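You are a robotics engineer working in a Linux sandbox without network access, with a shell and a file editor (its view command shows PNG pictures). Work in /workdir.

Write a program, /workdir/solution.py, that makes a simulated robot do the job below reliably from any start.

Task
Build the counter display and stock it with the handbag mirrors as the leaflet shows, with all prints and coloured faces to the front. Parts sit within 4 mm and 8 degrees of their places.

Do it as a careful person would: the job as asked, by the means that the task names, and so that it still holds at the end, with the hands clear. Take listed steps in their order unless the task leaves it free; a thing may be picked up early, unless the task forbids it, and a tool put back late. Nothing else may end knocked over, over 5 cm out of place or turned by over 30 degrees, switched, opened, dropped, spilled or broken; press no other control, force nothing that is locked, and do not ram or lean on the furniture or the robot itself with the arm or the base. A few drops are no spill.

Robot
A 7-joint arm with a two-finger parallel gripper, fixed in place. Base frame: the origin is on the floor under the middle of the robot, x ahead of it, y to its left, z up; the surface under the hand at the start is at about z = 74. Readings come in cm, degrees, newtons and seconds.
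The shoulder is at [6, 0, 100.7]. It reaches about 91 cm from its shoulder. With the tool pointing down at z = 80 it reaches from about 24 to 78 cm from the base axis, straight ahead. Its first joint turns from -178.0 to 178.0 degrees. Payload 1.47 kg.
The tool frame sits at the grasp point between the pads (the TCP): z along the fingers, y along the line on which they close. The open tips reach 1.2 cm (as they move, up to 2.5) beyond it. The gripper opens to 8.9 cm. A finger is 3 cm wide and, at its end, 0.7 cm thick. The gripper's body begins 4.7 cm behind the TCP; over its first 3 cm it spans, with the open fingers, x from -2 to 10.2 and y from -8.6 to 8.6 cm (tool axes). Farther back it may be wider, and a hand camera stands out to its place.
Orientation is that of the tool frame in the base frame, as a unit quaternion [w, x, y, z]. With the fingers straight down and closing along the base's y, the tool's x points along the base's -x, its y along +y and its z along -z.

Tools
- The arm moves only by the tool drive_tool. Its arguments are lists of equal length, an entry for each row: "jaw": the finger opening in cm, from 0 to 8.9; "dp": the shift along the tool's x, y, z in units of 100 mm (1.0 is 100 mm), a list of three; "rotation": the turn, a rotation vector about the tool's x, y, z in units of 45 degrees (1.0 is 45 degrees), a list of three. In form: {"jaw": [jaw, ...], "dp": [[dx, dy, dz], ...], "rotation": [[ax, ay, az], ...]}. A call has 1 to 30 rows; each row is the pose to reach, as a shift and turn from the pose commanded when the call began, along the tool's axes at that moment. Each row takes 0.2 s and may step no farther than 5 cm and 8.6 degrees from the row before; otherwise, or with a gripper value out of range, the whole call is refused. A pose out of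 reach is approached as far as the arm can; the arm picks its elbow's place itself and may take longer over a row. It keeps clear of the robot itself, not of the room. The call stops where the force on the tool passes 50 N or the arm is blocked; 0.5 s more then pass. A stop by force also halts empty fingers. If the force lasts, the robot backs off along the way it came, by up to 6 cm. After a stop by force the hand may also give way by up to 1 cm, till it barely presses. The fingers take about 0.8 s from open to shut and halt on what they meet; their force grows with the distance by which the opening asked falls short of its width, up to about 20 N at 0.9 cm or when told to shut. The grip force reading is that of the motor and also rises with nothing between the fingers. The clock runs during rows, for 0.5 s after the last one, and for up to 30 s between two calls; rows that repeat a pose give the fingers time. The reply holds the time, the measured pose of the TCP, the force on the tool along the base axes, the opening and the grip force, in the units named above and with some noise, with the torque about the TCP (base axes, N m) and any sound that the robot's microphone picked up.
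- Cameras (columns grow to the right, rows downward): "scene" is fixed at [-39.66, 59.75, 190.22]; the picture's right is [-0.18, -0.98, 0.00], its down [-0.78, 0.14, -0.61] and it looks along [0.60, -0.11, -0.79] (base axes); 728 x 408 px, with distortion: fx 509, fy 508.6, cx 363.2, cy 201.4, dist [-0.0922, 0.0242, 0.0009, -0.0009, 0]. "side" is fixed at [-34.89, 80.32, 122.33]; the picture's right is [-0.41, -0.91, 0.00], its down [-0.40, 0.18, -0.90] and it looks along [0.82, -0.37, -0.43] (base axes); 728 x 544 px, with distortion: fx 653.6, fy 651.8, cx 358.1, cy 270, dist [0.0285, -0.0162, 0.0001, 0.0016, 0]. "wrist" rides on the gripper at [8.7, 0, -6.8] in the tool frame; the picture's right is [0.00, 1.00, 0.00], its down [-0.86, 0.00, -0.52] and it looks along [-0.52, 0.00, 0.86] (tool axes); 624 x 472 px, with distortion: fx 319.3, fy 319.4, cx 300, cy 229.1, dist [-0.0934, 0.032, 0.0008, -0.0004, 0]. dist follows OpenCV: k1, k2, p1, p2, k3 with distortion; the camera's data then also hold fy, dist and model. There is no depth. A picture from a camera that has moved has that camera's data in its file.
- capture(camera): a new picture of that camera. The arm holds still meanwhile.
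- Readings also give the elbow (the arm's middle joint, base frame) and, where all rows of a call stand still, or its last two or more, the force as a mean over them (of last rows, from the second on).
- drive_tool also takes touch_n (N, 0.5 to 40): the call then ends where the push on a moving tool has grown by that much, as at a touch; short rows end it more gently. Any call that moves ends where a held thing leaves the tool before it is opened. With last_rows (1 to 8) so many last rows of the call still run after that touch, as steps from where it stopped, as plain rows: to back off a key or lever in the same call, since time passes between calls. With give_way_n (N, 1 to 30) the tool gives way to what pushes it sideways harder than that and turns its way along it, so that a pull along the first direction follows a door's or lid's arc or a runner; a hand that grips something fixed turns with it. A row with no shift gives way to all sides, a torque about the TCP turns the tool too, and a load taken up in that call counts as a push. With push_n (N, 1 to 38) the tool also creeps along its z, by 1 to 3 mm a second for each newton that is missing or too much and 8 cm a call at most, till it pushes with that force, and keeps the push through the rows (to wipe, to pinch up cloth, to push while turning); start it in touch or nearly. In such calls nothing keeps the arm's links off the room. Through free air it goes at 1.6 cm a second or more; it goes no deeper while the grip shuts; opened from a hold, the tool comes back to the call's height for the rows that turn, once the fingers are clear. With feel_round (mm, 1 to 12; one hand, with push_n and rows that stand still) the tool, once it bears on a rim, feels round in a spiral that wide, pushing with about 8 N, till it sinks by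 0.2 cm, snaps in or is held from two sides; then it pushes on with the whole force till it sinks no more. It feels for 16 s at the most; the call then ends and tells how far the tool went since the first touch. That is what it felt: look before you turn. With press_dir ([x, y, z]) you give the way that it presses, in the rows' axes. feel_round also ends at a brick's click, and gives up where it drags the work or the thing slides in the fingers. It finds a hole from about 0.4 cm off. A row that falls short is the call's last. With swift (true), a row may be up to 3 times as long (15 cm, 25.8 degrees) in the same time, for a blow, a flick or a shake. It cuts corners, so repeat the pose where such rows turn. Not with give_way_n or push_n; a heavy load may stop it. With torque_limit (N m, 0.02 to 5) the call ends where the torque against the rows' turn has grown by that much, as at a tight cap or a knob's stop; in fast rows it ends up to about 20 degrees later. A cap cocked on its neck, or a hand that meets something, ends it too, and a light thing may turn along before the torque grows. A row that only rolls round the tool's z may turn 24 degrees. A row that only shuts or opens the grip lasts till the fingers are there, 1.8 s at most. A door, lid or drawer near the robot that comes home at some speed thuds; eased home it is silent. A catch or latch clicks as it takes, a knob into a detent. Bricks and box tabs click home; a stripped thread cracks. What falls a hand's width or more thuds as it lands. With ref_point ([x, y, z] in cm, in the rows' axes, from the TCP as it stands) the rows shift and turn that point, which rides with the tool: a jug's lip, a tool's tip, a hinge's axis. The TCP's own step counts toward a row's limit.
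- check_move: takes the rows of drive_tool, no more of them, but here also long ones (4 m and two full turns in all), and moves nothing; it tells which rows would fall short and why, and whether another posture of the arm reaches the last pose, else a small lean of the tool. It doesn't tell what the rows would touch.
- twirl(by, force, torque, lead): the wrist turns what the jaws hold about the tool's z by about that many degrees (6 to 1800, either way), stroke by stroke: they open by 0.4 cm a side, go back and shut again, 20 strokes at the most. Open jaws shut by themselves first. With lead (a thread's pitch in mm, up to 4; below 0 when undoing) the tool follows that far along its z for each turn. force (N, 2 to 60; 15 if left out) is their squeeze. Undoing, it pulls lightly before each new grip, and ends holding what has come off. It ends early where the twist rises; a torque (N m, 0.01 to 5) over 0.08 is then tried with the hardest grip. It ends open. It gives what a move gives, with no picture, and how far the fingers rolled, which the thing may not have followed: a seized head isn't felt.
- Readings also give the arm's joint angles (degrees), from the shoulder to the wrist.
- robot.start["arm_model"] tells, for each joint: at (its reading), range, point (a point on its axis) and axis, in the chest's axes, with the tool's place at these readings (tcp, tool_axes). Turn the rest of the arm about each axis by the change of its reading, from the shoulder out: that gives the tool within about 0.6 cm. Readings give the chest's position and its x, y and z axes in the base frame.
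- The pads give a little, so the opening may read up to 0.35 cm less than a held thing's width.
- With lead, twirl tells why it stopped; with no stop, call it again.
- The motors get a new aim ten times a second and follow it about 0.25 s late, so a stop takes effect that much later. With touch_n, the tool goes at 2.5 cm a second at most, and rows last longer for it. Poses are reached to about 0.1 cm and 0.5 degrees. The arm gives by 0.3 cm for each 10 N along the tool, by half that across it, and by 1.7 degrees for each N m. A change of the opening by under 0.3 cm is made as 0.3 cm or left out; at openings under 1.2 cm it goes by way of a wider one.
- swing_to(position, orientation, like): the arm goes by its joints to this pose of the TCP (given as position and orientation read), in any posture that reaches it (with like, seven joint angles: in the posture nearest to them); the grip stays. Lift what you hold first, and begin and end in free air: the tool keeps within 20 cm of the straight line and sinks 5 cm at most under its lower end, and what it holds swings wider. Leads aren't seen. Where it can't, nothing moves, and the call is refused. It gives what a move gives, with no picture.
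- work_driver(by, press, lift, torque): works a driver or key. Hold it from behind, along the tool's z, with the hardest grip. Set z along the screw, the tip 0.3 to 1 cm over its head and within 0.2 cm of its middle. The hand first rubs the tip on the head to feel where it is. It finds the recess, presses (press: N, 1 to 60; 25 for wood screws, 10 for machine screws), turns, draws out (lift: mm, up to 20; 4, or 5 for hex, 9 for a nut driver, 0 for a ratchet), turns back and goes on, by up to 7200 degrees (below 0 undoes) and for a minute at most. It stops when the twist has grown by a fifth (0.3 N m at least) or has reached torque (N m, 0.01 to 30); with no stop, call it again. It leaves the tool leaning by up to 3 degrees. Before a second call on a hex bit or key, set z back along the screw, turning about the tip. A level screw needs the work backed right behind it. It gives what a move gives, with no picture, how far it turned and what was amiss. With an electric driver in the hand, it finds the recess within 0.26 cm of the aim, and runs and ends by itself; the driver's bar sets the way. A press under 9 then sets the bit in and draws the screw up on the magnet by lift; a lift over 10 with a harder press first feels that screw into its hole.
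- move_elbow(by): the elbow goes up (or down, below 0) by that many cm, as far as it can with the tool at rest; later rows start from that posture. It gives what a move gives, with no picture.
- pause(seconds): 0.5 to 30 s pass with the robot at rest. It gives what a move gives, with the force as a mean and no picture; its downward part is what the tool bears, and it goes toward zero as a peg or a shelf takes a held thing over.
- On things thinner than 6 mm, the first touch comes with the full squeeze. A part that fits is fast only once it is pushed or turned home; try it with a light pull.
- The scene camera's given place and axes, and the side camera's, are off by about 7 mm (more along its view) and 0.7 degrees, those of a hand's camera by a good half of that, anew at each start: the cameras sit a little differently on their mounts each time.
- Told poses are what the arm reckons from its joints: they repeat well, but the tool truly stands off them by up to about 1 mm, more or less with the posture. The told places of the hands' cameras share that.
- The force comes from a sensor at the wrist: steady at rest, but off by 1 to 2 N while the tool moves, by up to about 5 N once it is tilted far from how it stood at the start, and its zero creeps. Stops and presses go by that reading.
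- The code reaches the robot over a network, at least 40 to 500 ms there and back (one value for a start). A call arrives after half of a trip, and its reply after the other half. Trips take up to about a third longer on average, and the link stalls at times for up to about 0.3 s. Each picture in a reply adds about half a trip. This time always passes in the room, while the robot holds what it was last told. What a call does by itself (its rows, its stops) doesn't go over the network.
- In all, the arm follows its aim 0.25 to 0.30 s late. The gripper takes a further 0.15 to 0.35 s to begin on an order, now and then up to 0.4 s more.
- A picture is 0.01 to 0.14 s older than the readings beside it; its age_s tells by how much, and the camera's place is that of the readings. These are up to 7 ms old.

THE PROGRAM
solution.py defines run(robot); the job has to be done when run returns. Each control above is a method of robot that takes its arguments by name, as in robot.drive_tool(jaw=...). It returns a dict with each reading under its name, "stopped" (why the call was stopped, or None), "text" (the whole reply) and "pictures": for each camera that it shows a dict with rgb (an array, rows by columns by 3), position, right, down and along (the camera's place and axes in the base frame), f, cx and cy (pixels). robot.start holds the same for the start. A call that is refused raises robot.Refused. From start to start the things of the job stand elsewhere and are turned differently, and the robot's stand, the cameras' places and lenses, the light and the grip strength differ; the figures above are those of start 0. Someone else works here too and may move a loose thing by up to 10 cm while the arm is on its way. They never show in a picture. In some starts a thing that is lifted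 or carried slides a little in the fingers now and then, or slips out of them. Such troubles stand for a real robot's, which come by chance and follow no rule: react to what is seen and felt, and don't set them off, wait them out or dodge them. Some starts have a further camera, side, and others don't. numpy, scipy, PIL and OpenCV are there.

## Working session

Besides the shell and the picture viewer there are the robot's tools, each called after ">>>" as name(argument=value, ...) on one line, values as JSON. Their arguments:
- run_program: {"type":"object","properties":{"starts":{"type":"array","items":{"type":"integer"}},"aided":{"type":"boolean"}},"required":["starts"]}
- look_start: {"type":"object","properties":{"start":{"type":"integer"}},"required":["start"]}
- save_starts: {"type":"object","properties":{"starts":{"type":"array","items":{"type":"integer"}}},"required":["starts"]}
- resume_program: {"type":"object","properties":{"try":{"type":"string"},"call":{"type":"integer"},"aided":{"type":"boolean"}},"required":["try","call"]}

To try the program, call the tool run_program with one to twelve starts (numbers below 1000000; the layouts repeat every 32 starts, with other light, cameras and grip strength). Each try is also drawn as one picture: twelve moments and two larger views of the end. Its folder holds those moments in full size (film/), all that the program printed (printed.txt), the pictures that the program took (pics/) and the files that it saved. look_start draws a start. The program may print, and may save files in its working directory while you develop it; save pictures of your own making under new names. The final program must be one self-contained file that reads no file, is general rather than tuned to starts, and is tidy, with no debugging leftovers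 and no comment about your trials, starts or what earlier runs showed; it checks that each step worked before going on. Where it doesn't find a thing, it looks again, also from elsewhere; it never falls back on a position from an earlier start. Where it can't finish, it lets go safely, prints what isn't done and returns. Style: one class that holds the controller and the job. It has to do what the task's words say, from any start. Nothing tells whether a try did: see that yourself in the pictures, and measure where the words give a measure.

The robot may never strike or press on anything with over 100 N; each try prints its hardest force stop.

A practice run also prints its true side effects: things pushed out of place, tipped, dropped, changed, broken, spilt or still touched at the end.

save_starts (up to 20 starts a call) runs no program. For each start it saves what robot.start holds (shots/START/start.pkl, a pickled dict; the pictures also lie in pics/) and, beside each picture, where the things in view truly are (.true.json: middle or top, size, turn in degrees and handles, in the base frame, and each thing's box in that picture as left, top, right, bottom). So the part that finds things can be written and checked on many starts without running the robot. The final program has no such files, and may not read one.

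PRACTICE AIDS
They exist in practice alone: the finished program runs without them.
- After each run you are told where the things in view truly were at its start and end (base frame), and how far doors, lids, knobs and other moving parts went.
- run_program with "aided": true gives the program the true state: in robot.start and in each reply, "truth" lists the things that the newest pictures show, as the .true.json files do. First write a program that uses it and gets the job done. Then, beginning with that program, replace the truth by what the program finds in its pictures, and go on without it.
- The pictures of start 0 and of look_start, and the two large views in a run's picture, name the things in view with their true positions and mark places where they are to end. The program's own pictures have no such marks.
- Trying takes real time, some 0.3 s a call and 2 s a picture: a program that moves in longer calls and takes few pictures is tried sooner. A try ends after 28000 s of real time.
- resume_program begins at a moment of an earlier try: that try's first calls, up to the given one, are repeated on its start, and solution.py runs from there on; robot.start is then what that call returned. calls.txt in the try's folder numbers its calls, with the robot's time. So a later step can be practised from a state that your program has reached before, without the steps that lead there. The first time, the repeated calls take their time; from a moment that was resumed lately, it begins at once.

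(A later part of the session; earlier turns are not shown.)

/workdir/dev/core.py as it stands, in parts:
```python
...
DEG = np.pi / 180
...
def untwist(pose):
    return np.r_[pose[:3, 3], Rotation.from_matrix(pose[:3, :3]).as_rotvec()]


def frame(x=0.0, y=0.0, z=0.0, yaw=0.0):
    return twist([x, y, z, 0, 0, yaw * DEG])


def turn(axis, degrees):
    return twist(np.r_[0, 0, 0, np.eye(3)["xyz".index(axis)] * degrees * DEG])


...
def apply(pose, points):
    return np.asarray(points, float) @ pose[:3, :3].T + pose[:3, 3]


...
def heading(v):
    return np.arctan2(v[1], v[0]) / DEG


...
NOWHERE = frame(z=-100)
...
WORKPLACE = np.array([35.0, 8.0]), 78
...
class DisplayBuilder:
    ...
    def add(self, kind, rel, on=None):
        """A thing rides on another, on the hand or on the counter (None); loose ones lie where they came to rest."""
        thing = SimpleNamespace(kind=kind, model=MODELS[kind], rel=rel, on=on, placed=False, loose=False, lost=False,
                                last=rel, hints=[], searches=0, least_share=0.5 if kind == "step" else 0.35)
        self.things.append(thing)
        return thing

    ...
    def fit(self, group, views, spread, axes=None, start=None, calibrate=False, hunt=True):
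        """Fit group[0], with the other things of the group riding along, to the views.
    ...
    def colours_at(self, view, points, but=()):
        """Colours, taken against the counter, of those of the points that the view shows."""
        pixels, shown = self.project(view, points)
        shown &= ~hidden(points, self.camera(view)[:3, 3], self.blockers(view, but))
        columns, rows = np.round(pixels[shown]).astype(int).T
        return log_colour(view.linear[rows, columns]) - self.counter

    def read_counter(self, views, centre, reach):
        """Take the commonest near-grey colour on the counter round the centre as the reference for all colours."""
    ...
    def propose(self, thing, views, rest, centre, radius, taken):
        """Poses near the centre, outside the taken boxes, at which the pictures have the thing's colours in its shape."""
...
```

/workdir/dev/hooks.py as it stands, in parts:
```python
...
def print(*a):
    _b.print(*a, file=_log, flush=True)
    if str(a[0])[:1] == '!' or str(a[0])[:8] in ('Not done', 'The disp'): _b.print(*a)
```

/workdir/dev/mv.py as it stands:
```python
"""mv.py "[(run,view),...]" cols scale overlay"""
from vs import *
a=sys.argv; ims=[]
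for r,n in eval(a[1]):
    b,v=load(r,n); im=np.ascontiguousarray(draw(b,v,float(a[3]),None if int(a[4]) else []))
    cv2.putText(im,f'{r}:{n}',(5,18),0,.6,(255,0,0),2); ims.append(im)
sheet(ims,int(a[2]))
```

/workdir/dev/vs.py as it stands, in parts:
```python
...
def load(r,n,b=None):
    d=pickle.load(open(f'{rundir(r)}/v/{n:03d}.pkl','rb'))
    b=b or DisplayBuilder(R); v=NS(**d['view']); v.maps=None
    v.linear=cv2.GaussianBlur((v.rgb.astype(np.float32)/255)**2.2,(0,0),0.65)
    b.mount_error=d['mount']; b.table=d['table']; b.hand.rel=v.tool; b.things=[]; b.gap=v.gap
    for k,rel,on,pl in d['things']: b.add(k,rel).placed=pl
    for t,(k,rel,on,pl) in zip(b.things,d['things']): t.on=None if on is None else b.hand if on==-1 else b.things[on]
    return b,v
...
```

>>> run_program(starts=[106,107,108,109,110,111])

```text
start 106: the program ran to its end; ended at 1055 s after 514 calls; force stops 0; side effects: none; picture: runs/023_start106/film.png
truly, at the start (base frame, cm): display base middle [40.6, -10.6, 75.0], turned -83.0 degrees; stepped side middle [62.2, 19.1, 80.4], turned -77.0 degrees; sign post middle [60.1, 24.3, 84.3], turned 103.0 degrees; stepped side middle [63.3, 14.3, 80.4], turned -77.0 degrees; sign post middle [64.0, 28.5, 84.3], turned 103.0 degrees; slotted step middle [33.1, -41.8, 74.9], turned -86.0 degrees; slotted step middle [39.5, -41.6, 74.9], turned -92.0 degrees; slotted step middle [46.6, -42.4, 74.9], turned -96.0 degrees; header sign middle [68.5, -38.3, 76.7], turned -97.0 degrees; price ticket middle [54.7, -38.4, 76.5], turned -91.0 degrees; handbag mirror middle [36.7, 26.5, 77.6], turned -88.0 degrees; handbag mirror middle [40.9, 26.7, 77.6], turned -88.0 degrees; handbag mirror middle [45.1, 26.9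, 77.6], turned -88.0 degrees; handbag mirror middle [41.2, 19.2, 77.6], turned -88.0 degrees; handbag mirror middle [45.3, 19.4, 77.6], turned -88.0 degrees; handbag mirror middle [37.0, 19.0, 77.6], turned -88.0 degrees
truly, at the end (base frame, cm): display base middle [40.6, -10.6, 75.0], turned -83.0 degrees; stepped side middle [41.9, -21.7, 80.1], turned -83.0 degrees; sign post middle [49.5, -18.0, 84.4], turned -53.0 degrees; stepped side middle [39.2, 0.6, 80.1], turned -83.0 degrees; sign post middle [47.5, -1.2, 84.4], turned 37.0 degrees; slotted step middle [44.8, -10.0, 85.0], turned 97.0 degrees; slotted step middle [36.4, -11.1, 79.0], turned -83.0 degrees; slotted step middle [40.6, -10.6, 82.0], turned -83.0 degrees; header sign middle [48.4, -9.6, 93.9], turned -83.0 degrees; price ticket middle [32.4, -11.6, 76.8], turned -83.0 degrees; handbag mirror middle [44.8, -10.1, 87.7], turned -83.0 degrees; handbag mirror middle [45.6, -16.7, 87.7], turned -83.0 degrees; handbag mirror middle [44.0, -3.4, 87.7], turned -83.0 degrees; handbag mirror middle [39.9, -3.9, 84.7], turned -84.0 degrees; handbag mirror middle [40.6, -10.5, 84.7], turned -83.0 degrees; handbag mirror middle [41.4, -17.2, 84.7], turned -84.0 degrees
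The display is built and stocked.
! t 1054.9 views 125

start 107: the program ran to its end; ended at 1310 s after 694 calls; force stops 0; side effects: none; picture: runs/023_start107/film.png
truly, at the start (base frame, cm): display base middle [45.2, 34.7, 75.0], turned -110.0 degrees; stepped side middle [31.5, 61.5, 80.4], turned -41.0 degrees; sign post middle [26.7, 64.3, 84.3], turned 139.0 degrees; stepped side middle [35.2, 58.2, 80.4], turned -41.0 degrees; sign post middle [27.4, 70.0, 84.3], turned 139.0 degrees; slotted step middle [58.8, -2.1, 74.9], turned -43.0 degrees; slotted step middle [62.7, 3.2, 74.9], turned -43.0 degrees; slotted step middle [67.5, 11.1, 74.9], turned -48.0 degrees; header sign middle [78.9, 26.9, 76.7], turned -56.0 degrees; price ticket middle [74.7, 14.8, 76.5], turned -45.0 degrees; handbag mirror middle [9.2, 49.5, 77.6], turned -43.0 degrees; handbag mirror middle [12.1, 52.5, 77.6], turned -43.0 degrees; handbag mirror middle [14.9, 55.6, 77.6], turned -43.0 degrees; handbag mirror middle [17.6, 47.5, 77.6], turned -43.0 degrees; handbag mirror middle [20.4, 50.5, 77.6], turned -43.0 degrees; handbag mirror middle [14.7, 44.4, 77.6], turned -43.0 degrees
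truly, at the end (base frame, cm): display base middle [45.2, 34.7, 75.0], turned -110.0 degrees; stepped side middle [41.4, 24.2, 80.1], turned -110.0 degrees; sign post middle [55.7, 40.0, 84.4], turned 70.0 degrees; stepped side middle [49.1, 45.3, 80.1], turned -110.0 degrees; sign post middle [49.8, 24.0, 84.4], turned -140.0 degrees; slotted step middle [41.3, 36.3, 79.0], turned 70.0 degrees; slotted step middle [45.2, 34.8, 82.0], turned -110.0 degrees; slotted step middle [49.1, 33.4, 85.0], turned -110.0 degrees; header sign middle [52.7, 32.0, 93.9], turned -110.0 degrees; price ticket middle [37.6, 37.6, 76.8], turned -110.0 degrees; handbag mirror middle [49.2, 33.5, 87.7], turned -110.0 degrees; handbag mirror middle [46.8, 27.1, 87.7], turned -109.0 degrees; handbag mirror middle [51.4, 39.8, 87.7], turned -110.0 degrees; handbag mirror middle [47.5, 41.2, 84.7], turned -110.0 degrees; handbag mirror middle [45.2, 34.9, 84.7], turned -110.0 degrees; handbag mirror middle [42.9, 28.6, 84.7], turned -110.0 degrees
The display is built and stocked.
! t 1310.3 views 189

start 108: the program ran to its end; ended at 1004 s after 571 calls; force stops 0; side effects: none; picture: runs/023_start108/film.png
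truly, at the start (base frame, cm): display base middle [48.5, 2.2, 75.0], turned 163.0 degrees; stepped side middle [62.1, 30.6, 80.4], turned -82.0 degrees; sign post middle [60.4, 35.9, 84.3], turned 98.0 degrees; stepped side middle [62.9, 25.6, 80.4], turned -82.0 degrees; sign post middle [64.7, 39.8, 84.3], turned 98.0 degrees; slotted step middle [30.7, -33.5, 74.9], turned -89.0 degrees; slotted step middle [40.5, -31.0, 74.9], turned -89.0 degrees; slotted step middle [46.8, -29.3, 74.9], turned -90.0 degrees; header sign middle [58.7, -32.6, 77.2], turned -93.0 degrees; price ticket middle [54.0, -32.4, 76.5], turned -93.0 degrees; handbag mirror middle [36.4, 38.3, 77.6], turned -98.0 degrees; handbag mirror middle [40.6, 37.7, 77.6], turned -98.0 degrees; handbag mirror middle [44.7, 37.1, 77.6], turned -98.0 degrees; handbag mirror middle [39.5, 30.3, 77.6], turned -98.0 degrees; handbag mirror middle [43.7, 29.6, 77.6], turned -98.0 degrees; handbag mirror middle [35.3, 30.9, 77.6], turned -98.0 degrees
truly, at the end (base frame, cm): display base middle [48.5, 2.2, 75.0], turned 163.0 degrees; stepped side middle [37.7, 5.4, 80.1], turned 163.0 degrees; sign post middle [54.2, -8.0, 84.4], turned 157.0 degrees; stepped side middle [59.1, -1.2, 80.1], turned 163.0 degrees; sign post middle [38.0, -3.0, 84.4], turned 163.0 degrees; slotted step middle [48.4, 2.0, 82.0], turned -17.0 degrees; slotted step middle [49.6, 6.1, 79.0], turned -17.0 degrees; slotted step middle [47.2, -2.0, 85.0], turned 163.0 degrees; header sign middle [46.1, -5.6, 93.9], turned 163.0 degrees; price ticket middle [50.9, 10.0, 76.8], turned 163.0 degrees; handbag mirror middle [47.2, -2.0, 87.7], turned 163.0 degrees; handbag mirror middle [40.8, 0.0, 87.7], turned 162.0 degrees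; handbag mirror middle [53.6, -4.0, 87.7], turned 163.0 degrees; handbag mirror middle [54.8, 0.0, 84.7], turned 163.0 degrees; handbag mirror middle [48.5, 2.0, 84.7], turned 163.0 degrees; handbag mirror middle [42.0, 4.0, 84.7], turned 163.0 degrees
The display is built and stocked.
! t 1003.6 views 146

start 109: the program ran to its end; ended at 959 s after 555 calls; force stops 0; side effects: none; picture: runs/023_start109/film.png
truly, at the start (base frame, cm): display base middle [52.8, -11.0, 75.0], turned -6.0 degrees; stepped side middle [61.4, 14.9, 80.4], turned -94.0 degrees; sign post middle [60.8, 20.4, 84.3], turned 86.0 degrees; stepped side middle [61.0, 9.9, 80.4], turned -94.0 degrees; sign post middle [65.8, 23.3, 84.3], turned 86.0 degrees; slotted step middle [31.1, -36.5, 74.9], turned 94.0 degrees; slotted step middle [38.3, -48.7, 74.9], turned -86.0 degrees; slotted step middle [46.1, -39.6, 74.9], turned -86.0 degrees; header sign middle [67.8, -41.2, 76.7], turned -106.0 degrees; price ticket middle [54.5, -44.2, 76.5], turned -86.0 degrees; handbag mirror middle [31.2, 23.4, 77.6], turned -84.0 degrees; handbag mirror middle [35.3, 23.8, 77.6], turned -84.0 degrees; handbag mirror middle [39.5, 24.3, 77.6], turned -84.0 degrees; handbag mirror middle [36.2, 16.4, 77.6], turned -84.0 degrees; handbag mirror middle [40.3, 16.8, 77.6], turned -84.0 degrees; handbag mirror middle [32.0, 15.9, 77.6], turned -84.0 degrees
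truly, at the end (base frame, cm): display base middle [52.8, -11.0, 75.0], turned -6.0 degrees; stepped side middle [64.0, -12.3, 80.1], turned -6.0 degrees; sign post middle [45.2, -2.1, 84.4], turned 54.0 degrees; stepped side middle [41.7, -9.9, 80.1], turned -6.0 degrees; sign post middle [62.1, -4.0, 84.4], turned 145.0 degrees; slotted step middle [53.3, -6.8, 85.0], turned 174.0 degrees; slotted step middle [52.9, -11.0, 82.0], turned -6.0 degrees; slotted step middle [52.4, -15.2, 79.0], turned 174.0 degrees; header sign middle [53.7, -3.0, 93.9], turned -6.0 degrees; price ticket middle [52.0, -19.2, 76.8], turned -6.0 degrees; handbag mirror middle [53.4, -6.8, 87.7], turned -6.0 degrees; handbag mirror middle [60.1, -7.5, 87.7], turned -6.0 degrees; handbag mirror middle [46.7, -6.1, 87.7], turned -6.0 degrees; handbag mirror middle [46.4, -10.2, 84.7], turned -6.0 degrees; handbag mirror middle [53.0, -11.0, 84.7], turned -6.0 degrees; handbag mirror middle [59.7, -11.8, 84.7], turned -6.0 degrees
The display is built and stocked.
! t 959.3 views 136

start 110: the program ran to its end; ended at 859 s after 520 calls; force stops 0; side effects: none; picture: runs/023_start110/film.png
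truly, at the start (base frame, cm): display base middle [50.9, -1.0, 75.0], turned -15.0 degrees; stepped side middle [55.6, 26.7, 80.4], turned -93.0 degrees; sign post middle [54.9, 32.2, 84.3], turned 87.0 degrees; stepped side middle [55.4, 21.7, 80.4], turned -93.0 degrees; sign post middle [59.8, 35.2, 84.3], turned 87.0 degrees; slotted step middle [32.1, -41.6, 74.9], turned 89.0 degrees; slotted step middle [39.5, -32.6, 74.9], turned -93.0 degrees; slotted step middle [47.3, -33.0, 74.9], turned -98.0 degrees; header sign middle [66.6, -25.7, 76.7], turned 105.0 degrees; price ticket middle [55.0, -34.0, 76.5], turned -90.0 degrees; handbag mirror middle [35.7, 34.3, 77.6], turned -92.0 degrees; handbag mirror middle [39.9, 34.2, 77.6], turned -92.0 degrees; handbag mirror middle [44.1, 34.0, 77.6], turned -92.0 degrees; handbag mirror middle [39.7, 26.7, 77.6], turned -92.0 degrees; handbag mirror middle [43.9, 26.5, 77.6], turned -92.0 degrees; handbag mirror middle [35.5, 26.8, 77.6], turned -92.0 degrees
truly, at the end (base frame, cm): display base middle [50.9, -1.0, 75.0], turned -15.0 degrees; stepped side middle [61.7, -3.9, 80.1], turned -15.0 degrees; sign post middle [44.7, 8.9, 84.4], turned -104.0 degrees; stepped side middle [40.1, 1.9, 80.1], turned -15.0 degrees; sign post middle [61.2, 4.5, 84.4], turned -21.0 degrees; slotted step middle [51.9, 3.2, 85.0], turned -15.0 degrees; slotted step middle [49.9, -5.0, 79.0], turned -15.0 degrees; slotted step middle [50.9, -0.9, 82.0], turned 165.0 degrees; header sign middle [53.0, 6.8, 93.9], turned -15.0 degrees; price ticket middle [48.8, -8.9, 76.8], turned -15.0 degrees; handbag mirror middle [57.4, -2.6, 84.7], turned -15.0 degrees; handbag mirror middle [58.5, 1.5, 87.7], turned -14.0 degrees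; handbag mirror middle [45.5, 4.9, 87.7], turned -14.0 degrees; handbag mirror middle [49.9, -4.9, 81.7], turned -15.0 degrees; handbag mirror middle [50.9, -0.9, 84.7], turned -15.0 degrees; handbag mirror middle [43.5, -3.3, 81.7], turned -15.0 degrees
The display is built and stocked.
! t 859.4 views 128

start 111: the program ran to its end; ended at 1176 s after 702 calls; force stops 0; side effects: none; picture: runs/023_start111/film.png
truly, at the start (base frame, cm): display base middle [51.6, 2.8, 75.0], turned 5.0 degrees; stepped side middle [58.2, 28.9, 80.4], turned -91.0 degrees; sign post middle [57.3, 34.4, 84.3], turned 89.0 degrees; stepped side middle [58.0, 23.9, 80.4], turned -91.0 degrees; sign post middle [62.2, 37.5, 84.3], turned 89.0 degrees; slotted step middle [33.4, -23.7, 74.9], turned 89.0 degrees; slotted step middle [39.8, -25.5, 74.9], turned -93.0 degrees; slotted step middle [47.4, -23.4, 74.9], turned -93.0 degrees; header sign middle [61.4, -25.9, 77.2], turned -87.0 degrees; price ticket middle [56.7, -26.2, 76.5], turned -87.0 degrees; handbag mirror middle [32.5, 36.2, 77.6], turned -83.0 degrees; handbag mirror middle [36.7, 36.7, 77.6], turned -83.0 degrees; handbag mirror middle [40.9, 37.2, 77.6], turned -83.0 degrees; handbag mirror middle [37.7, 29.3, 77.6], turned -83.0 degrees; handbag mirror middle [41.8, 29.8, 77.6], turned -83.0 degrees; handbag mirror middle [33.5, 28.7, 77.6], turned -83.0 degrees
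truly, at the end (base frame, cm): display base middle [51.6, 2.8, 75.0], turned 5.0 degrees; stepped side middle [62.8, 3.8, 80.1], turned 5.0 degrees; sign post middle [42.4, 9.9, 84.4], turned -85.0 degrees; stepped side middle [40.5, 1.7, 80.1], turned 5.0 degrees; sign post middle [59.3, 11.5, 84.4], turned 5.0 degrees; slotted step middle [52.1, -1.5, 79.0], turned -175.0 degrees; slotted step middle [51.7, 2.7, 82.0], turned -175.0 degrees; slotted step middle [51.4, 6.9, 85.0], turned -175.0 degrees; header sign middle [50.9, 10.7, 93.9], turned 5.0 degrees; price ticket middle [52.4, -5.4, 76.8], turned 5.0 degrees; handbag mirror middle [51.5, 6.9, 87.7], turned 5.0 degrees; handbag mirror middle [58.2, 7.5, 87.7], turned 5.0 degrees; handbag mirror middle [44.8, 6.3, 87.7], turned 5.0 degrees; handbag mirror middle [45.1, 2.1, 84.7], turned 5.0 degrees; handbag mirror middle [51.8, 2.7, 84.7], turned 6.0 degrees; handbag mirror middle [58.5, 3.2, 84.7], turned 5.0 degrees
The display is built and stocked.
! t 1176.1 views 174
```

```bash
cd /workdir; grep -h "swing " runs/023_*/log.txt | cut -c1-330 | head -40; python3 dev/st.py 23
```

```text
   swing OFF 0 dt 19.6 [84.0, -35.0, 9.0, 137.0, 10.0, 37.0, -8.0] [36.0, -24.0, 5.0, 139.0, 6.0, 45.0, -36.0] [36.0, -24.0, 4.0, 139.0, 6.0, 44.0, -36.0]
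   swing OFF 8 dt 3.4 [23.0, 26.0, 2.0, 64.0, -1.0, 90.0, -78.0] [-22.0, -1.0, -0.0, 100.0, -0.0, 81.0, 31.0] [-14.0, -2.0, -8.0, 100.0, -0.0, 81.0, 31.0]
   swing OFF 18 dt 2.9 [-7.0, -12.0, 1.0, 119.0, -10.0, 70.0, -99.0] [34.0, -1.0, -0.0, 106.0, -0.0, 75.0, -148.0] [16.0, -1.0, 18.0, 106.0, 0.0, 75.0, -148.0]
   swing OFF 7 dt 4.1 [9.0, -11.0, 3.0, 116.0, 0.0, 74.0, 7.0] [37.0, -7.0, -0.0, 113.0, -0.0, 74.0, -145.0] [31.0, -7.0, 7.0, 113.0, 0.0, 74.0, -145.0]
   swing REFUSED it found no way there; nothing moved [-18.0, -44.0, 3.0, 142.0, 3.0, 41.0, -2.0] [-70.0, -49.0, -0.0, 145.0, 0.0, 43.0, -0.0] [45.0, -10.0, 115.0] [19.0, -36.0, 114.0]
   swing REFUSED it found no way there; nothing moved [-44.0, -47.0, 1.0, 144.0, 1.0, 42.0, -1.0] [-70.0, -49.0, -0.0, 145.0, 0.0, 43.0, -0.0] [35.0, -26.0, 114.0] [19.0, -36.0, 114.0]
   swing REFUSED it found no way there; nothing moved [-44.0, -47.0, 1.0, 144.0, 1.0, 42.0, -1.0] [-57.0, -48.0, 1.0, 145.0, 1.0, 42.0, -1.0] [35.0, -26.0, 114.0] [27.0, -32.0, 114.0]
   swing REFUSED it found no way there; nothing moved [-50.0, -48.0, 0.0, 144.0, 0.0, 42.0, -0.0] [-57.0, -48.0, 1.0, 145.0, 1.0, 42.0, -1.0] [31.0, -29.0, 114.0] [27.0, -32.0, 114.0]
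Survey: the arm cannot swing that way.
   swing OFF 1 dt 20.3 [86.0, -24.0, 12.0, 129.0, 10.0, 34.0, -7.0] [45.0, 16.0, 0.0, 106.0, 1.0, 58.0, -67.0] [44.0, 16.0, 2.0, 106.0, 1.0, 58.0, -66.0]
   swing OFF 8 dt 2.2 [52.0, 12.0, -2.0, 111.0, -24.0, 58.0, 102.0] [37.0, 2.0, 0.0, 125.0, 3.0, 50.0, 144.0] [44.0, 2.0, -7.0, 125.0, 3.0, 50.0, 144.0]
   swing OFF 7 dt 2.5 [48.0, 23.0, 2.0, 89.0, -1.0, 69.0, 35.0] [31.0, -0.0, -0.0, 125.0, 0.0, 55.0, 51.0] [38.0, -0.0, -7.0, 125.0, -0.0, 55.0, 51.0]
   swing OFF 7 dt 17.5 [79.0, -7.0, 4.0, 126.0, 0.0, 62.0, 156.0] [86.0, 11.0, 0.0, 118.0, 3.0, 49.0, -51.0] [80.0, 11.0, 8.0, 118.0, 2.0, 49.0, -50.0]
   swing OFF 5 dt 13.8 [54.0, 9.0, 34.0, 122.0, -6.0, 52.0, -165.0] [97.0, -5.0, 0.0, 109.0, 3.0, 77.0, -109.0] [93.0, -5.0, 4.0, 109.0, 4.0, 77.0, -110.0]
   swing OFF 5 dt 18.7 [78.0, -6.0, -5.0, 111.0, -2.0, 75.0, 107.0] [86.0, 11.0, 0.0, 117.0, 3.0, 50.0, -51.0] [82.0, 11.0, 5.0, 117.0, 2.0, 50.0, -51.0]
   swing OFF 3 dt 24.2 [68.0, -35.0, 10.0, 137.0, 11.0, 37.0, -8.0] [86.0, 10.0, 0.0, 118.0, 3.0, 50.0, -51.0] [84.0, 11.0, 3.0, 118.0, 2.0, 50.0, -51.0]
   swing OFF 12 dt 2.1 [76.0, 11.0, 9.0, 86.0, -2.0, 84.0, -143.0] [33.0, 2.0, -0.0, 96.0, -0.0, 81.0, -127.0] [45.0, 2.0, -12.0, 96.0, 0.0, 81.0, -127.0]
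   swing OFF 10 dt 2.5 [70.0, -5.0, 8.0, 110.0, 1.0, 74.0, -149.0] [37.0, -2.0, 0.0, 108.0, 0.0, 74.0, -123.0] [47.0, -2.0, -9.0, 108.0, -0.0, 74.0, -122.0]
   swing OFF 8 dt 2.6 [59.0, -1.0, 11.0, 136.0, 0.0, 45.0, -157.0] [77.0, -7.0, 0.0, 126.0, 4.0, 60.0, -74.0] [70.0, -7.0, 8.0, 126.0, 4.0, 60.0, -75.0]
   swing OFF 1 dt 17.7 [62.0, -22.0, 4.0, 140.0, 1.0, 63.0, 155.0] [71.0, -3.0, 0.0, 135.0, 3.0, 46.0, -52.0] [72.0, -3.0, -1.0, 135.0, 3.0, 47.0, -52.0]
   swing OFF 8 dt 4.0 [66.0, -4.0, 3.0, 135.0, -4.0, 50.0, 112.0] [86.0, -6.0, -16.0, 136.0, -5.0, 50.0, -27.0] [78.0, -6.0, -8.0, 136.0, -4.0, 50.0, -28.0]
   swing OFF 1 dt 14.1 [108.0, -8.0, -37.0, 138.0, -6.0, 50.0, -165.0] [83.0, -20.0, 0.0, 123.0, 3.0, 77.0, -107.0] [82.0, -20.0, 1.0, 123.0, 3.0, 77.0, -107.0]
   swing OFF 1 dt 18.4 [51.0, -21.0, 2.0, 125.0, -0.0, 76.0, 103.0] [71.0, -3.0, 0.0, 135.0, 3.0, 46.0, -52.0] [69.0, -3.0, 1.0, 135.0, 3.0, 46.0, -52.0]
   swing OFF 10 dt 4.1 [66.0, -4.0, 4.0, 135.0, -3.0, 50.0, 111.0] [86.0, -6.0, -16.0, 136.0, -5.0, 50.0, -27.0] [76.0, -6.0, -7.0, 136.0, -4.0, 50.0, -28.0]
   swing OFF 1 dt 24.3 [68.0, -35.0, 10.0, 137.0, 11.0, 37.0, -8.0] [70.0, -3.0, 0.0, 135.0, 3.0, 46.0, -52.0] [69.0, -3.0, 1.0, 135.0, 4.0, 46.0, -52.0]
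   swing OFF 8 dt 4.1 [67.0, -4.0, 2.0, 135.0, -4.0, 50.0, 112.0] [87.0, -6.0, -17.0, 136.0, -5.0, 50.0, -27.0] [79.0, -6.0, -9.0, 136.0, -4.0, 50.0, -28.0]
   swing OFF 0 dt 18.7 [84.0, -35.0, 9.0, 137.0, 10.0, 37.0, -8.0] [46.0, -18.0, 5.0, 132.0, 6.0, 45.0, -37.0] [46.0, -18.0, 5.0, 132.0, 6.0, 45.0, -37.0]
   swing OFF 20 dt 2.7 [-38.0, 2.0, -4.0, 123.0, 0.0, 55.0, 47.0] [8.0, -2.0, -0.0, 128.0, -0.0, 54.0, 25.0] [-12.0, -2.0, 19.0, 128.0, 1.0, 55.0, 24.0]
   swing OFF 14 dt 1.9 [-11.0, 1.0, 19.0, 131.0, -0.0, 48.0, 25.0] [-54.0, 2.0, -0.0, 138.0, 0.0, 40.0, 35.0] [-40.0, 2.0, -14.0, 138.0, 1.0, 40.0, 35.0]
   swing OFF 8 dt 3.4 [11.0, 18.0, 2.0, 73.0, -1.0, 89.0, -28.0] [-10.0, 2.0, 0.0, 96.0, 0.0, 82.0, 97.0] [-2.0, 2.0, -8.0, 96.0, 0.0, 82.0, 97.0]
   swing OFF 6 dt 3.4 [35.0, 41.0, 2.0, 42.0, -6.0, 88.0, -152.0] [12.0, 5.0, 0.0, 85.0, 2.0, 85.0, -30.0] [17.0, 5.0, -6.0, 85.0, 2.0, 86.0, -30.0]
   swing OFF 18 dt 2.0 [39.0, 12.0, 6.0, 83.0, -1.0, 85.0, -127.0] [-5.0, -0.0, 0.0, 99.0, 0.0, 82.0, -78.0] [12.0, 0.0, -18.0, 98.0, 0.0, 82.0, -78.0]
   swing OFF 7 dt 2.0 [11.0, -0.0, -16.0, 105.0, 0.0, 75.0, -78.0] [51.0, 10.0, -0.0, 121.0, -0.0, 49.0, -121.0] [45.0, 10.0, 7.0, 120.0, -2.0, 50.0, -119.0]
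   swing OFF 8 dt 2.9 [40.0, 6.0, 5.0, 111.0, -4.0, 62.0, 75.0] [48.0, -8.0, 0.0, 127.0, -0.0, 62.0, 157.0] [40.0, -8.0, 8.0, 127.0, 0.0, 62.0, 156.0]
   swing OFF 5 dt 16.6 [40.0, -8.0, 8.0, 127.0, 0.0, 62.0, 156.0] [51.0, 9.0, 0.0, 120.0, 3.0, 49.0, -51.0] [46.0, 10.0, 6.0, 119.0, 2.0, 49.0, -51.0]
   swing OFF 8 dt 2.3 [2.0, -24.0, -1.0, 128.0, -2.0, 77.0, -72.0] [42.0, 4.0, -0.0, 129.0, -0.0, 48.0, -130.0] [34.0, 4.0, 8.0, 129.0, -1.0, 48.0, -129.0]
   swing OFF 10 dt 2.1 [32.0, -5.0, 10.0, 116.0, 0.0, 68.0, -130.0] [-0.0, 2.0, 0.0, 109.0, 0.0, 69.0, -74.0] [10.0, 2.0, -10.0, 109.0, 0.0, 69.0, -74.0]
   swing OFF 19 dt 2.2 [3.0, -10.0, -0.0, 122.0, 0.0, 68.0, -71.0] [46.0, -1.0, -0.0, 134.0, -0.0, 47.0, -125.0] [27.0, -1.0, 19.0, 134.0, 0.0, 47.0, -126.0]
   swing OFF 2 dt 16.7 [39.0, -21.0, 3.0, 139.0, 1.0, 63.0, 155.0] [47.0, -2.0, 0.0, 133.0, 3.0, 47.0, -52.0] [49.0, -2.0, -2.0, 133.0, 3.0, 47.0, -52.0]
   swing OFF 11 dt 4.0 [42.0, -2.0, 4.0, 133.0, -4.0, 50.0, 112.0] [66.0, -5.0, -20.0, 135.0, -5.0, 50.0, -27.0] [55.0, -5.0, -9.0, 135.0, -4.0, 50.0, -28.0]
## 023_start106
## 023_start107
   yeltop >seat c1 w3.4g0 <yellow is not in its place.> F(v87 0.59) F(v95 0.59) F(v105 0.61) >seat c1 w3.4g0
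   yelbot >seat c1 w3.4g0 <yellow is not in its place.> F(v145 0.61) F(v153 0.59) F(v163 0.60) >seat c1 w3.4g0
## 023_start108
   yeltop >seat c1 w3.4g0 <yellow slipped out of fingers.> F(v79 0.68) >seat c1 w3.4g0
   yelmid >seat c1 w3.4g0 <yellow slipped out of fingers.> F(v114 0.69) >seat c1 w3.4g0
## 023_start109
   rigpos >seat c0 w1.4g0 <post slipped out of fingers.> F(v56 0.82) >seat c0 w1.4g0
## 023_start110
## 023_start111
   topste >seat c1 w3.6g0 <step slipped out of fingers.> F(v45 0.85) >seat c1 w3.6g0
   pritic >seat c2 w0.4g0 <ticket slipped out of fingers.> F(v76 0.88) >slot 0 c20 w8.0g4 >seat c2 w0.4g0
   pinbot >seat c1 w3.4g0 <pink slipped out of fingers.> F(v154 0.73) >slot 3 c16 w3.4g4 >seat c1 w3.4g0
```

```bash
cd /workdir; grep -H "^Survey" runs/023_*/log.txt; grep -h "REFUSED" runs/023_*/log.txt | wc -l; f=$(grep -l "^Survey" runs/023_*/log.txt | head -1); grep -n -B16 -m1 "^Survey" $f | cut -c1-200; grep -n -A22 "== yellow mirror of the top" runs/023_start107/log.txt | cut -c1-220
```

```text
runs/023_start107/log.txt:Survey: the base is not to be seen.
runs/023_start107/log.txt:Survey: the arm cannot swing that way.
4
1-  locate base False [0.0, 0.0, -100.0, 0.0, 0.0, 0.0] 4.4s
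2:Survey: the base is not to be seen.
297:== yellow mirror of the top row t 529.0
298- plan yellow -> yellow mirror of the top row cost 0.57 pinch [0.0, 0.25, 4.7] w 3.4 gcost 0 look [-0. -1. -0.] z [ 0.  0. -1.] worldz [ 0. -0. -1.] -> [-0.  0. -1.] open 4.8 0.3s
299-   fit mirror rack+8 v[81] share 0.61 n 1028 d [-0.01, 0.02, -0.01, -0.0, 0.01, -0.07] sd [0.01, 0.01, 0.02, 0.11, 0.1, 0.07] 0.2s
300-   fit yellow+0 v[81] share 0.52 n 130 d [0.06, 0.0, -0.0, 0.32, -0.12, -0.12] sd [0.02, 0.02, 0.03, 0.3, 0.31, 0.29] 0.0s
301-     glide 0.5 {'touch_n': 6} err [-0.01, -0.02, 0.0, -0.08, 0.23, 0.31] F [ 0.7  0.3 -0.3]
302-   fit mirror rack+8 v[82] share 0.53 n 601 d [0.03, -0.0, -0.0, 0.02, -0.02, -0.03] sd [0.01, 0.01, 0.01, 0.07, 0.08, 0.08] 0.3s
303-   fit yellow+0 v[82] share 0.25 n 106 d [-0.06, 0.05, 0.01, 0.06, 0.18, -0.23] sd [0.02, 0.03, 0.02, 0.31, 0.3, 0.37] 0.1s
304-Yellow mirror of the top row: the yellow is not in its place.
305-  search yellow r 12 v[83, 84, 85, 86] share 0.52 n 442 [9.23, 49.44, 74.37, 0.21, -0.4, -42.69] 13.7s 
306-   swing OFF 7 dt 17.5 [79.0, -7.0, 4.0, 126.0, 0.0, 62.0, 156.0] [86.0, 11.0, 0.0, 118.0, 3.0, 49.0, -51.0] [80.0, 11.0, 8.0, 118.0, 2.0, 49.0, -50.0]
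307-  search yellow r 3 v[87, 88, 89, 90] share 0.56 n 435 [9.22, 49.51, 74.55, 0.43, 0.21, -42.72] 10.5s 
308-  found? yellow v[87, 88, 89, 90] share 0.59 n 426 [9.22, 49.69, 74.7, 3.15, 1.48, -42.49] 
309-   swing OFF 5 dt 13.8 [54.0, 9.0, 34.0, 122.0, -6.0, 52.0, -165.0] [97.0, -5.0, 0.0, 109.0, 3.0, 77.0, -109.0] [93.0, -5.0, 4.0, 109.0, 4.0, 77.0, -110.0]
310-  search yellow r 22 v[91, 92, 93, 94] share 0.63 n 447 [9.2, 49.87, 74.63, 2.89, 1.31, -42.48] 15.1s 
311-   swing OFF 5 dt 18.7 [78.0, -6.0, -5.0, 111.0, -2.0, 75.0, 107.0] [86.0, 11.0, 0.0, 117.0, 3.0, 50.0, -51.0] [82.0, 11.0, 5.0, 117.0, 2.0, 50.0, -51.0]
312-  search yellow r 3 v[95, 96, 97, 98] share 0.60 n 424 [9.22, 49.72, 74.66, 3.24, 1.2, -42.75] 10.6s 
313-  found? yellow v[95, 96, 97, 98] share 0.59 n 423 [9.31, 49.68, 74.7, 3.24, 0.07, -42.38] 
314-  search yellow r 78 v[99, 100, 101, 102, 103, 104] share 0.84 n 86 [9.34, 49.66, 74.7, 3.64, -0.1, -42.47] 23.0s 
315-   swing OFF 3 dt 24.2 [68.0, -35.0, 10.0, 137.0, 11.0, 37.0, -8.0] [86.0, 10.0, 0.0, 118.0, 3.0, 50.0, -51.0] [84.0, 11.0, 3.0, 118.0, 2.0, 50.0, -51.0]
316-  search yellow r 3 v[105, 106, 107, 108] share 0.61 n 421 [9.27, 49.7, 74.66, 3.15, 0.62, -42.74] 9.7s 
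317-  found? yellow v[105, 106, 107, 108] share 0.61 n 432 [9.2, 49.7, 74.66, 3.03, 1.67, -42.83] 
318- plan yellow -> yellow mirror of the top row cost 0.82 pinch [0.0, 0.25, 4.7] w 3.4 gcost 0.3 look [-0. -1. -0.] z [ 0.  0. -1.] worldz [-0.01  0.06 -1.  ] -> [-0.  0. -1.] open 4.8 0.1s
319-   fit yellow+0 v[109] share 0.53 n 131 d [0.03, 0.0, -0.03, 0.02, -0.05, -0.19] sd [0.02, 0.02, 0.04, 0.14, 0.14, 0.29] 0.2s
```

```bash
cd /workdir/dev; python3 vs.py 23_107 "[0,1,2,3,4,5]" 3 0.7 0; cp ../tmp/a.png ../tmp/b.png; python3 mv.py "[('23_107',81),('23_107',82)]" 2 1.4 1
```

```text
(no output)
```

View /workdir/tmp/b.png

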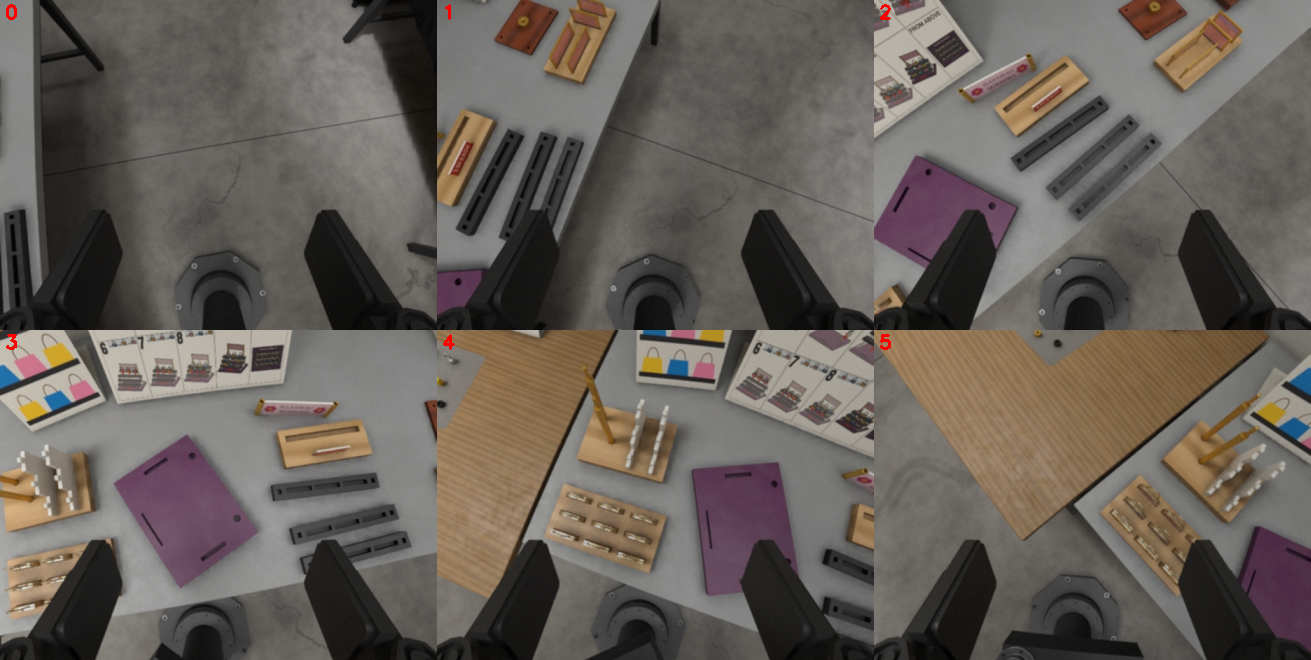

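View /workdir/tmp/a.png

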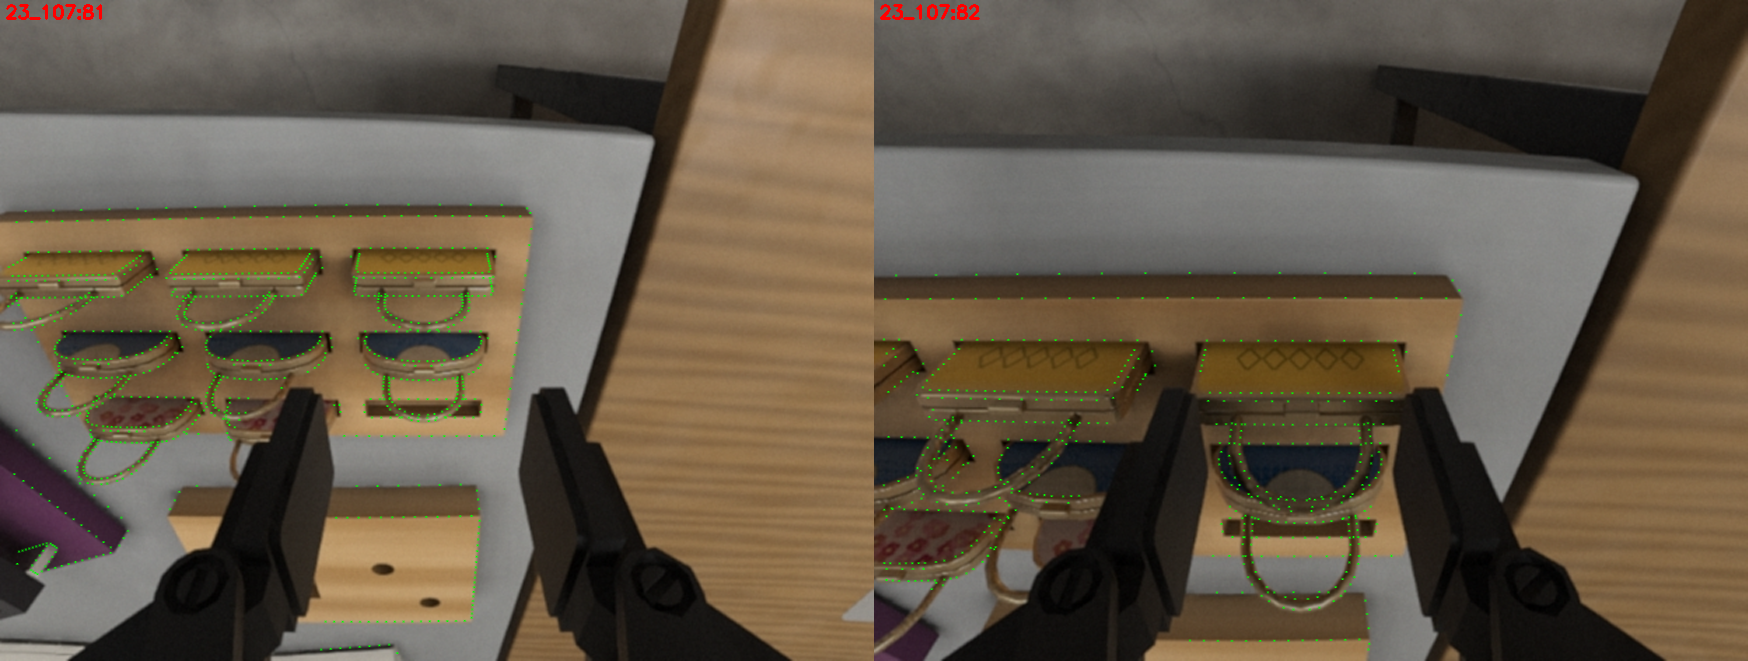

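```bash
cd /workdir/dev; cat > t_b1.py <<'E'
from vs import *
b=load('23_107',0)[0]; V=[load('23_107',n)[1] for n in range(6)]
b.things=[]; b.mount_error=np.eye(4)
b.read_counter(V,np.array([55,5]),25); print(b.counter)
t=b.add('base',NOWHERE)
for score,pose in b.propose(t,V,np.eye(4),*WORKPLACE,np.zeros((0,4,4))):
    for spin in (0,180):
        t.rel=pose@turn('z',spin); f=b.fit([t],V,(0.6,0.6,0.1,0.3,0.3,2)); print(round(score,2),pose[:3,3],heading(pose[:,0]),spin,round(f.share,2),f.count,f.pose[:3,3].round(2))
t.rel=frame(45.2,34.7,74,-110)
print(b.colours_at(V[3],apply(t.rel,[[0,0,2.1],[5,5,2.1],[-5,2,2.1]]),[t]))
f=b.fit([t],V,(0.6,0.6,0.1,0.3,0.3,2)); print(f.share,f.count,f.pose[:3,3])
f=b.fit([t],V,(0.5, 0.5, 0.05, 0.1, 0.1, 1),calibrate=True); print(f.share,f.count,f.pose[:3,3],untwist(b.mount_error)/[1,1,1,DEG,DEG,DEG])
E
python3 t_b1.py; grep -n "locate\|fit base" ../runs/023_start107/log.txt | head -20 | cut -c1-170
```

```text
[-1.59624767 -0.00201583 -0.02171755]
0.93 [45.5 34.5 74. ] 69.99999967119774 0 0.28 908 [45.14 34.91 74.12]
0.93 [45.5 34.5 74. ] 69.99999967119774 180 0.38 870 [45.13 34.91 74.14]
0.57 [45.5 43.  74. ] 154.9999963447139 0 0.14 989 [45.31 41.08 73.97]
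0.57 [45.5 43.  74. ] 154.9999963447139 180 0.09 967 [45.94 42.72 74.  ]
[[-0.52737927  0.72874844  0.57964599]
 [-0.53702044  0.71185684  0.5640564 ]
 [-0.61041236  0.84312797  0.64009929]]
0.38150491589497154 870 [45.13408613 34.9088884  74.14165276]
0.9170418137954566 859 [45.24954168 34.74498917 74.01184603] [-0.04464362 -0.04720481  1.2271267  -0.0699672  -0.20010943  0.10486451]
1:  locate base False [0.0, 0.0, -100.0, 0.0, 0.0, 0.0] 4.4s
8:  locate base True [45.27, 34.74, 74.04, 0.08, 0.03, -109.93] 4.9s
9:   fit base+0 v[6, 7, 8, 9, 10, 11, 12] share 0.90 n 828 d [0.02, 0.01, 0.01, -0.01, -0.02, -0.21] sd [0.13, 0.23, 0.05, 0.09, 0.09, 0.3] 0.6s
10:  locate leaflet True [70.99, 48.45, 74.33, 0.22, -0.25, -47.48] 2.3s
11:  locate plan True [47.37, 72.45, 74.1, -0.18, 0.02, -31.67] 2.0s
12:  locate parts rack True [30.01, 62.83, 74.02, 0.15, 0.05, -41.09] 9.7s
13:  locate mirror rack True [17.63, 47.52, 73.98, 0.03, 0.01, -42.68] 2.7s
14:  locate sign rack True [76.49, 16.52, 73.98, -0.05, -0.0, -45.49] 4.2s
15:  locate step True [62.75, 3.16, 74.03, -0.0, 0.04, -43.14] 3.3s
16:  locate step True [58.77, -2.11, 74.06, 0.05, -0.03, 137.25] 4.8s
17:  locate step True [67.57, 11.07, 73.98, -0.03, -0.01, -48.4] 2.3s
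18:  locate header True [79.04, 26.87, 73.93, 0.12, -0.1, -55.75] 1.6s
21:   fit base+0 v[13, 14, 15, 16, 6, 7, 8, 9, 10, 11, 12] share 0.91 n 2056 d [0.01, -0.04, -0.01, -0.0, -0.0, 0.07] sd [0.01, 0.01, 0.04, 0.08, 0.06, 0.07] 0.9s
22:   fit base+0 v[13, 14, 15, 16, 6, 7, 8, 9, 10, 11, 12] share 0.91 n 2056 d [-0.0, 0.0, -0.0, -0.0, 0.0, 0.0] sd [0.01, 0.01, 0.01, 0.08, 0.06, 0.05] 0.2s
23:   fit base+0 v[13, 14, 15, 16, 6, 7, 8, 9, 10, 11, 12] share 0.64 n 2155 d [0.0, -0.0, -0.0, -0.0, -0.0, 0.0] sd [0.01, 0.01, 0.01, 0.08, 0.07, 0.06] 0.1s
24:   fit base+0 v[13, 14, 15, 16, 6, 7, 8, 9, 10, 11, 12] share 0.91 n 2056 d [0.0, -0.0, 0.0, -0.0, -0.0, -0.0] sd [0.01, 0.01, 0.04, 0.08, 0.06, 0.06] 0.4s
48:   fit base+0 v[23] share 0.85 n 205 d [-0.03, 0.02, 0.01, -0.19, -0.06, 0.07] sd [0.01, 0.01, 0.02, 0.07, 0.08, 0.05] 0.1s
52:   fit base+0 v[24] share 0.81 n 130 d [-0.01, 0.0, 0.01, -0.03, -0.04, -0.04] sd [0.01, 0.01, 0.02, 0.1, 0.09, 0.06] 0.1s
58:   fit base+0 v[25] share 0.81 n 136 d [0.0, 0.01, 0.01, 0.03, -0.04, -0.0] sd [0.01, 0.01, 0.02, 0.1, 0.09, 0.06] 0.1s
65:   fit base+1 v[26] share 0.84 n 375 d [0.06, -0.02, 0.0, -0.01, 0.09, 0.02] sd [0.01, 0.01, 0.02, 0.05, 0.06, 0.05] 0.2s
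```

```bash
cd /workdir; python3 - <<'E'
import re,glob,collections,numpy as np
S=collections.defaultdict(list)
for f in glob.glob('runs/02[023]_start*/log.txt')+glob.glob('runs/019_start*/log.txt')+glob.glob('runs/017_start*/log.txt'):
    phase=0
    for l in open(f):
        if l.startswith(' plan'): phase=1
        if "glide 0.5 {'touch_n': 6}" in l: phase=2
        if 'shut' in l: phase=3
        if 'seated' in l: phase=4
        if l.startswith('== inspect'): phase=5
        m=re.match(r'   fit ([a-z ]+)(\*?)\+(\d+) v\[.*\] share (\S+) n (\d+)',l)
        if m and int(m[5])>=40: S[m[1]+m[2],phase].append(float(m[4]))
for k in sorted(S):
    v=np.array(S[k]); 
    if k[1]>0: print(k,len(v),np.percentile(v,[0,2,10,50]).round(2))
E
```

```text
('base', 3) 1094 [0.12 0.63 0.69 0.8 ]
('base', 4) 496 [0.58 0.64 0.69 0.79]
('base', 5) 26 [0.47 0.48 0.56 0.72]
('blue', 1) 108 [0.22 0.3  0.5  0.64]
('blue', 2) 104 [0.37 0.47 0.54 0.64]
('blue', 3) 16 [0.16 0.16 0.16 0.48]
('blue', 4) 93 [0.24 0.28 0.62 0.71]
('blue', 5) 57 [0.62 0.64 0.67 0.73]
('blue*', 1) 104 [0.33 0.38 0.45 0.72]
('blue*', 3) 725 [0.15 0.21 0.51 0.69]
('header', 1) 36 [0.68 0.73 0.82 0.87]
('header', 2) 36 [0.54 0.64 0.72 0.82]
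('header', 3) 4 [0.84 0.84 0.84 0.84]
('header', 4) 29 [0.78 0.8  0.83 0.89]
('header', 5) 22 [0.24 0.42 0.8  0.85]
('header*', 3) 173 [0.48 0.57 0.67 0.83]
('mirror rack', 1) 311 [0.36 0.51 0.6  0.71]
('mirror rack', 2) 253 [0.28 0.49 0.55 0.65]
('mirror rack', 3) 55 [0.16 0.21 0.66 0.75]
('mirror rack', 4) 10 [0.71 0.72 0.76 0.82]
('parts rack', 1) 132 [0.53 0.76 0.79 0.84]
('parts rack', 2) 127 [0.72 0.74 0.78 0.84]
('parts rack', 4) 1 [0.56 0.56 0.56 0.56]
('pink', 1) 115 [0.28 0.35 0.48 0.61]
('pink', 2) 111 [0.21 0.41 0.48 0.57]
('pink', 4) 89 [0.54 0.58 0.62 0.71]
('pink', 5) 58 [0.53 0.56 0.67 0.73]
('pink*', 1) 12 [0.61 0.61 0.63 0.71]
('pink*', 3) 692 [0.23 0.3  0.54 0.66]
('post', 1) 68 [0.66 0.68 0.75 0.84]
('post', 2) 70 [0.66 0.71 0.76 0.83]
('post', 3) 9 [0.41 0.43 0.5  0.65]
('post', 4) 59 [0.29 0.72 0.75 0.85]
('post*', 1) 7 [0.21 0.22 0.26 0.49]
('post*', 3) 420 [0.38 0.57 0.7  0.79]
('side', 1) 71 [0.3  0.76 0.8  0.86]
('side', 2) 70 [0.66 0.68 0.75 0.85]
('side', 3) 12 [0.24 0.25 0.3  0.43]
('side', 4) 71 [0.2  0.24 0.45 0.89]
('side*', 3) 457 [0.49 0.62 0.67 0.86]
('sign rack', 1) 40 [0.91 0.91 0.92 0.96]
('sign rack', 2) 40 [0.82 0.82 0.84 0.9 ]
('sign rack', 3) 10 [0.76 0.78 0.86 0.97]
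('sign rack', 4) 2 [0.87 0.87 0.88 0.9 ]
('step', 1) 101 [0.7  0.76 0.81 0.86]
('step', 2) 99 [0.02 0.68 0.73 0.82]
('step', 3) 507 [0.52 0.61 0.66 0.77]
('step', 4) 84 [0.67 0.71 0.77 0.84]
('step*', 3) 572 [0.22 0.59 0.67 0.76]
('ticket', 1) 44 [0.83 0.83 0.94 0.98]
('ticket', 2) 44 [0.77 0.8  0.85 0.91]
('ticket', 4) 36 [0.69 0.79 0.92 0.98]
('ticket', 5) 26 [0.56 0.56 0.82 0.91]
('ticket*', 3) 302 [0.56 0.75 0.84 0.93]
('yellow', 1) 131 [0.37 0.44 0.46 0.55]
('yellow', 2) 130 [0.25 0.37 0.42 0.51]
('yellow', 4) 83 [0.58 0.59 0.63 0.73]
('yellow', 5) 56 [0.62 0.63 0.66 0.72]
('yellow*', 1) 33 [0.49 0.52 0.59 0.7 ]
('yellow*', 3) 593 [0.28 0.37 0.61 0.74]
```

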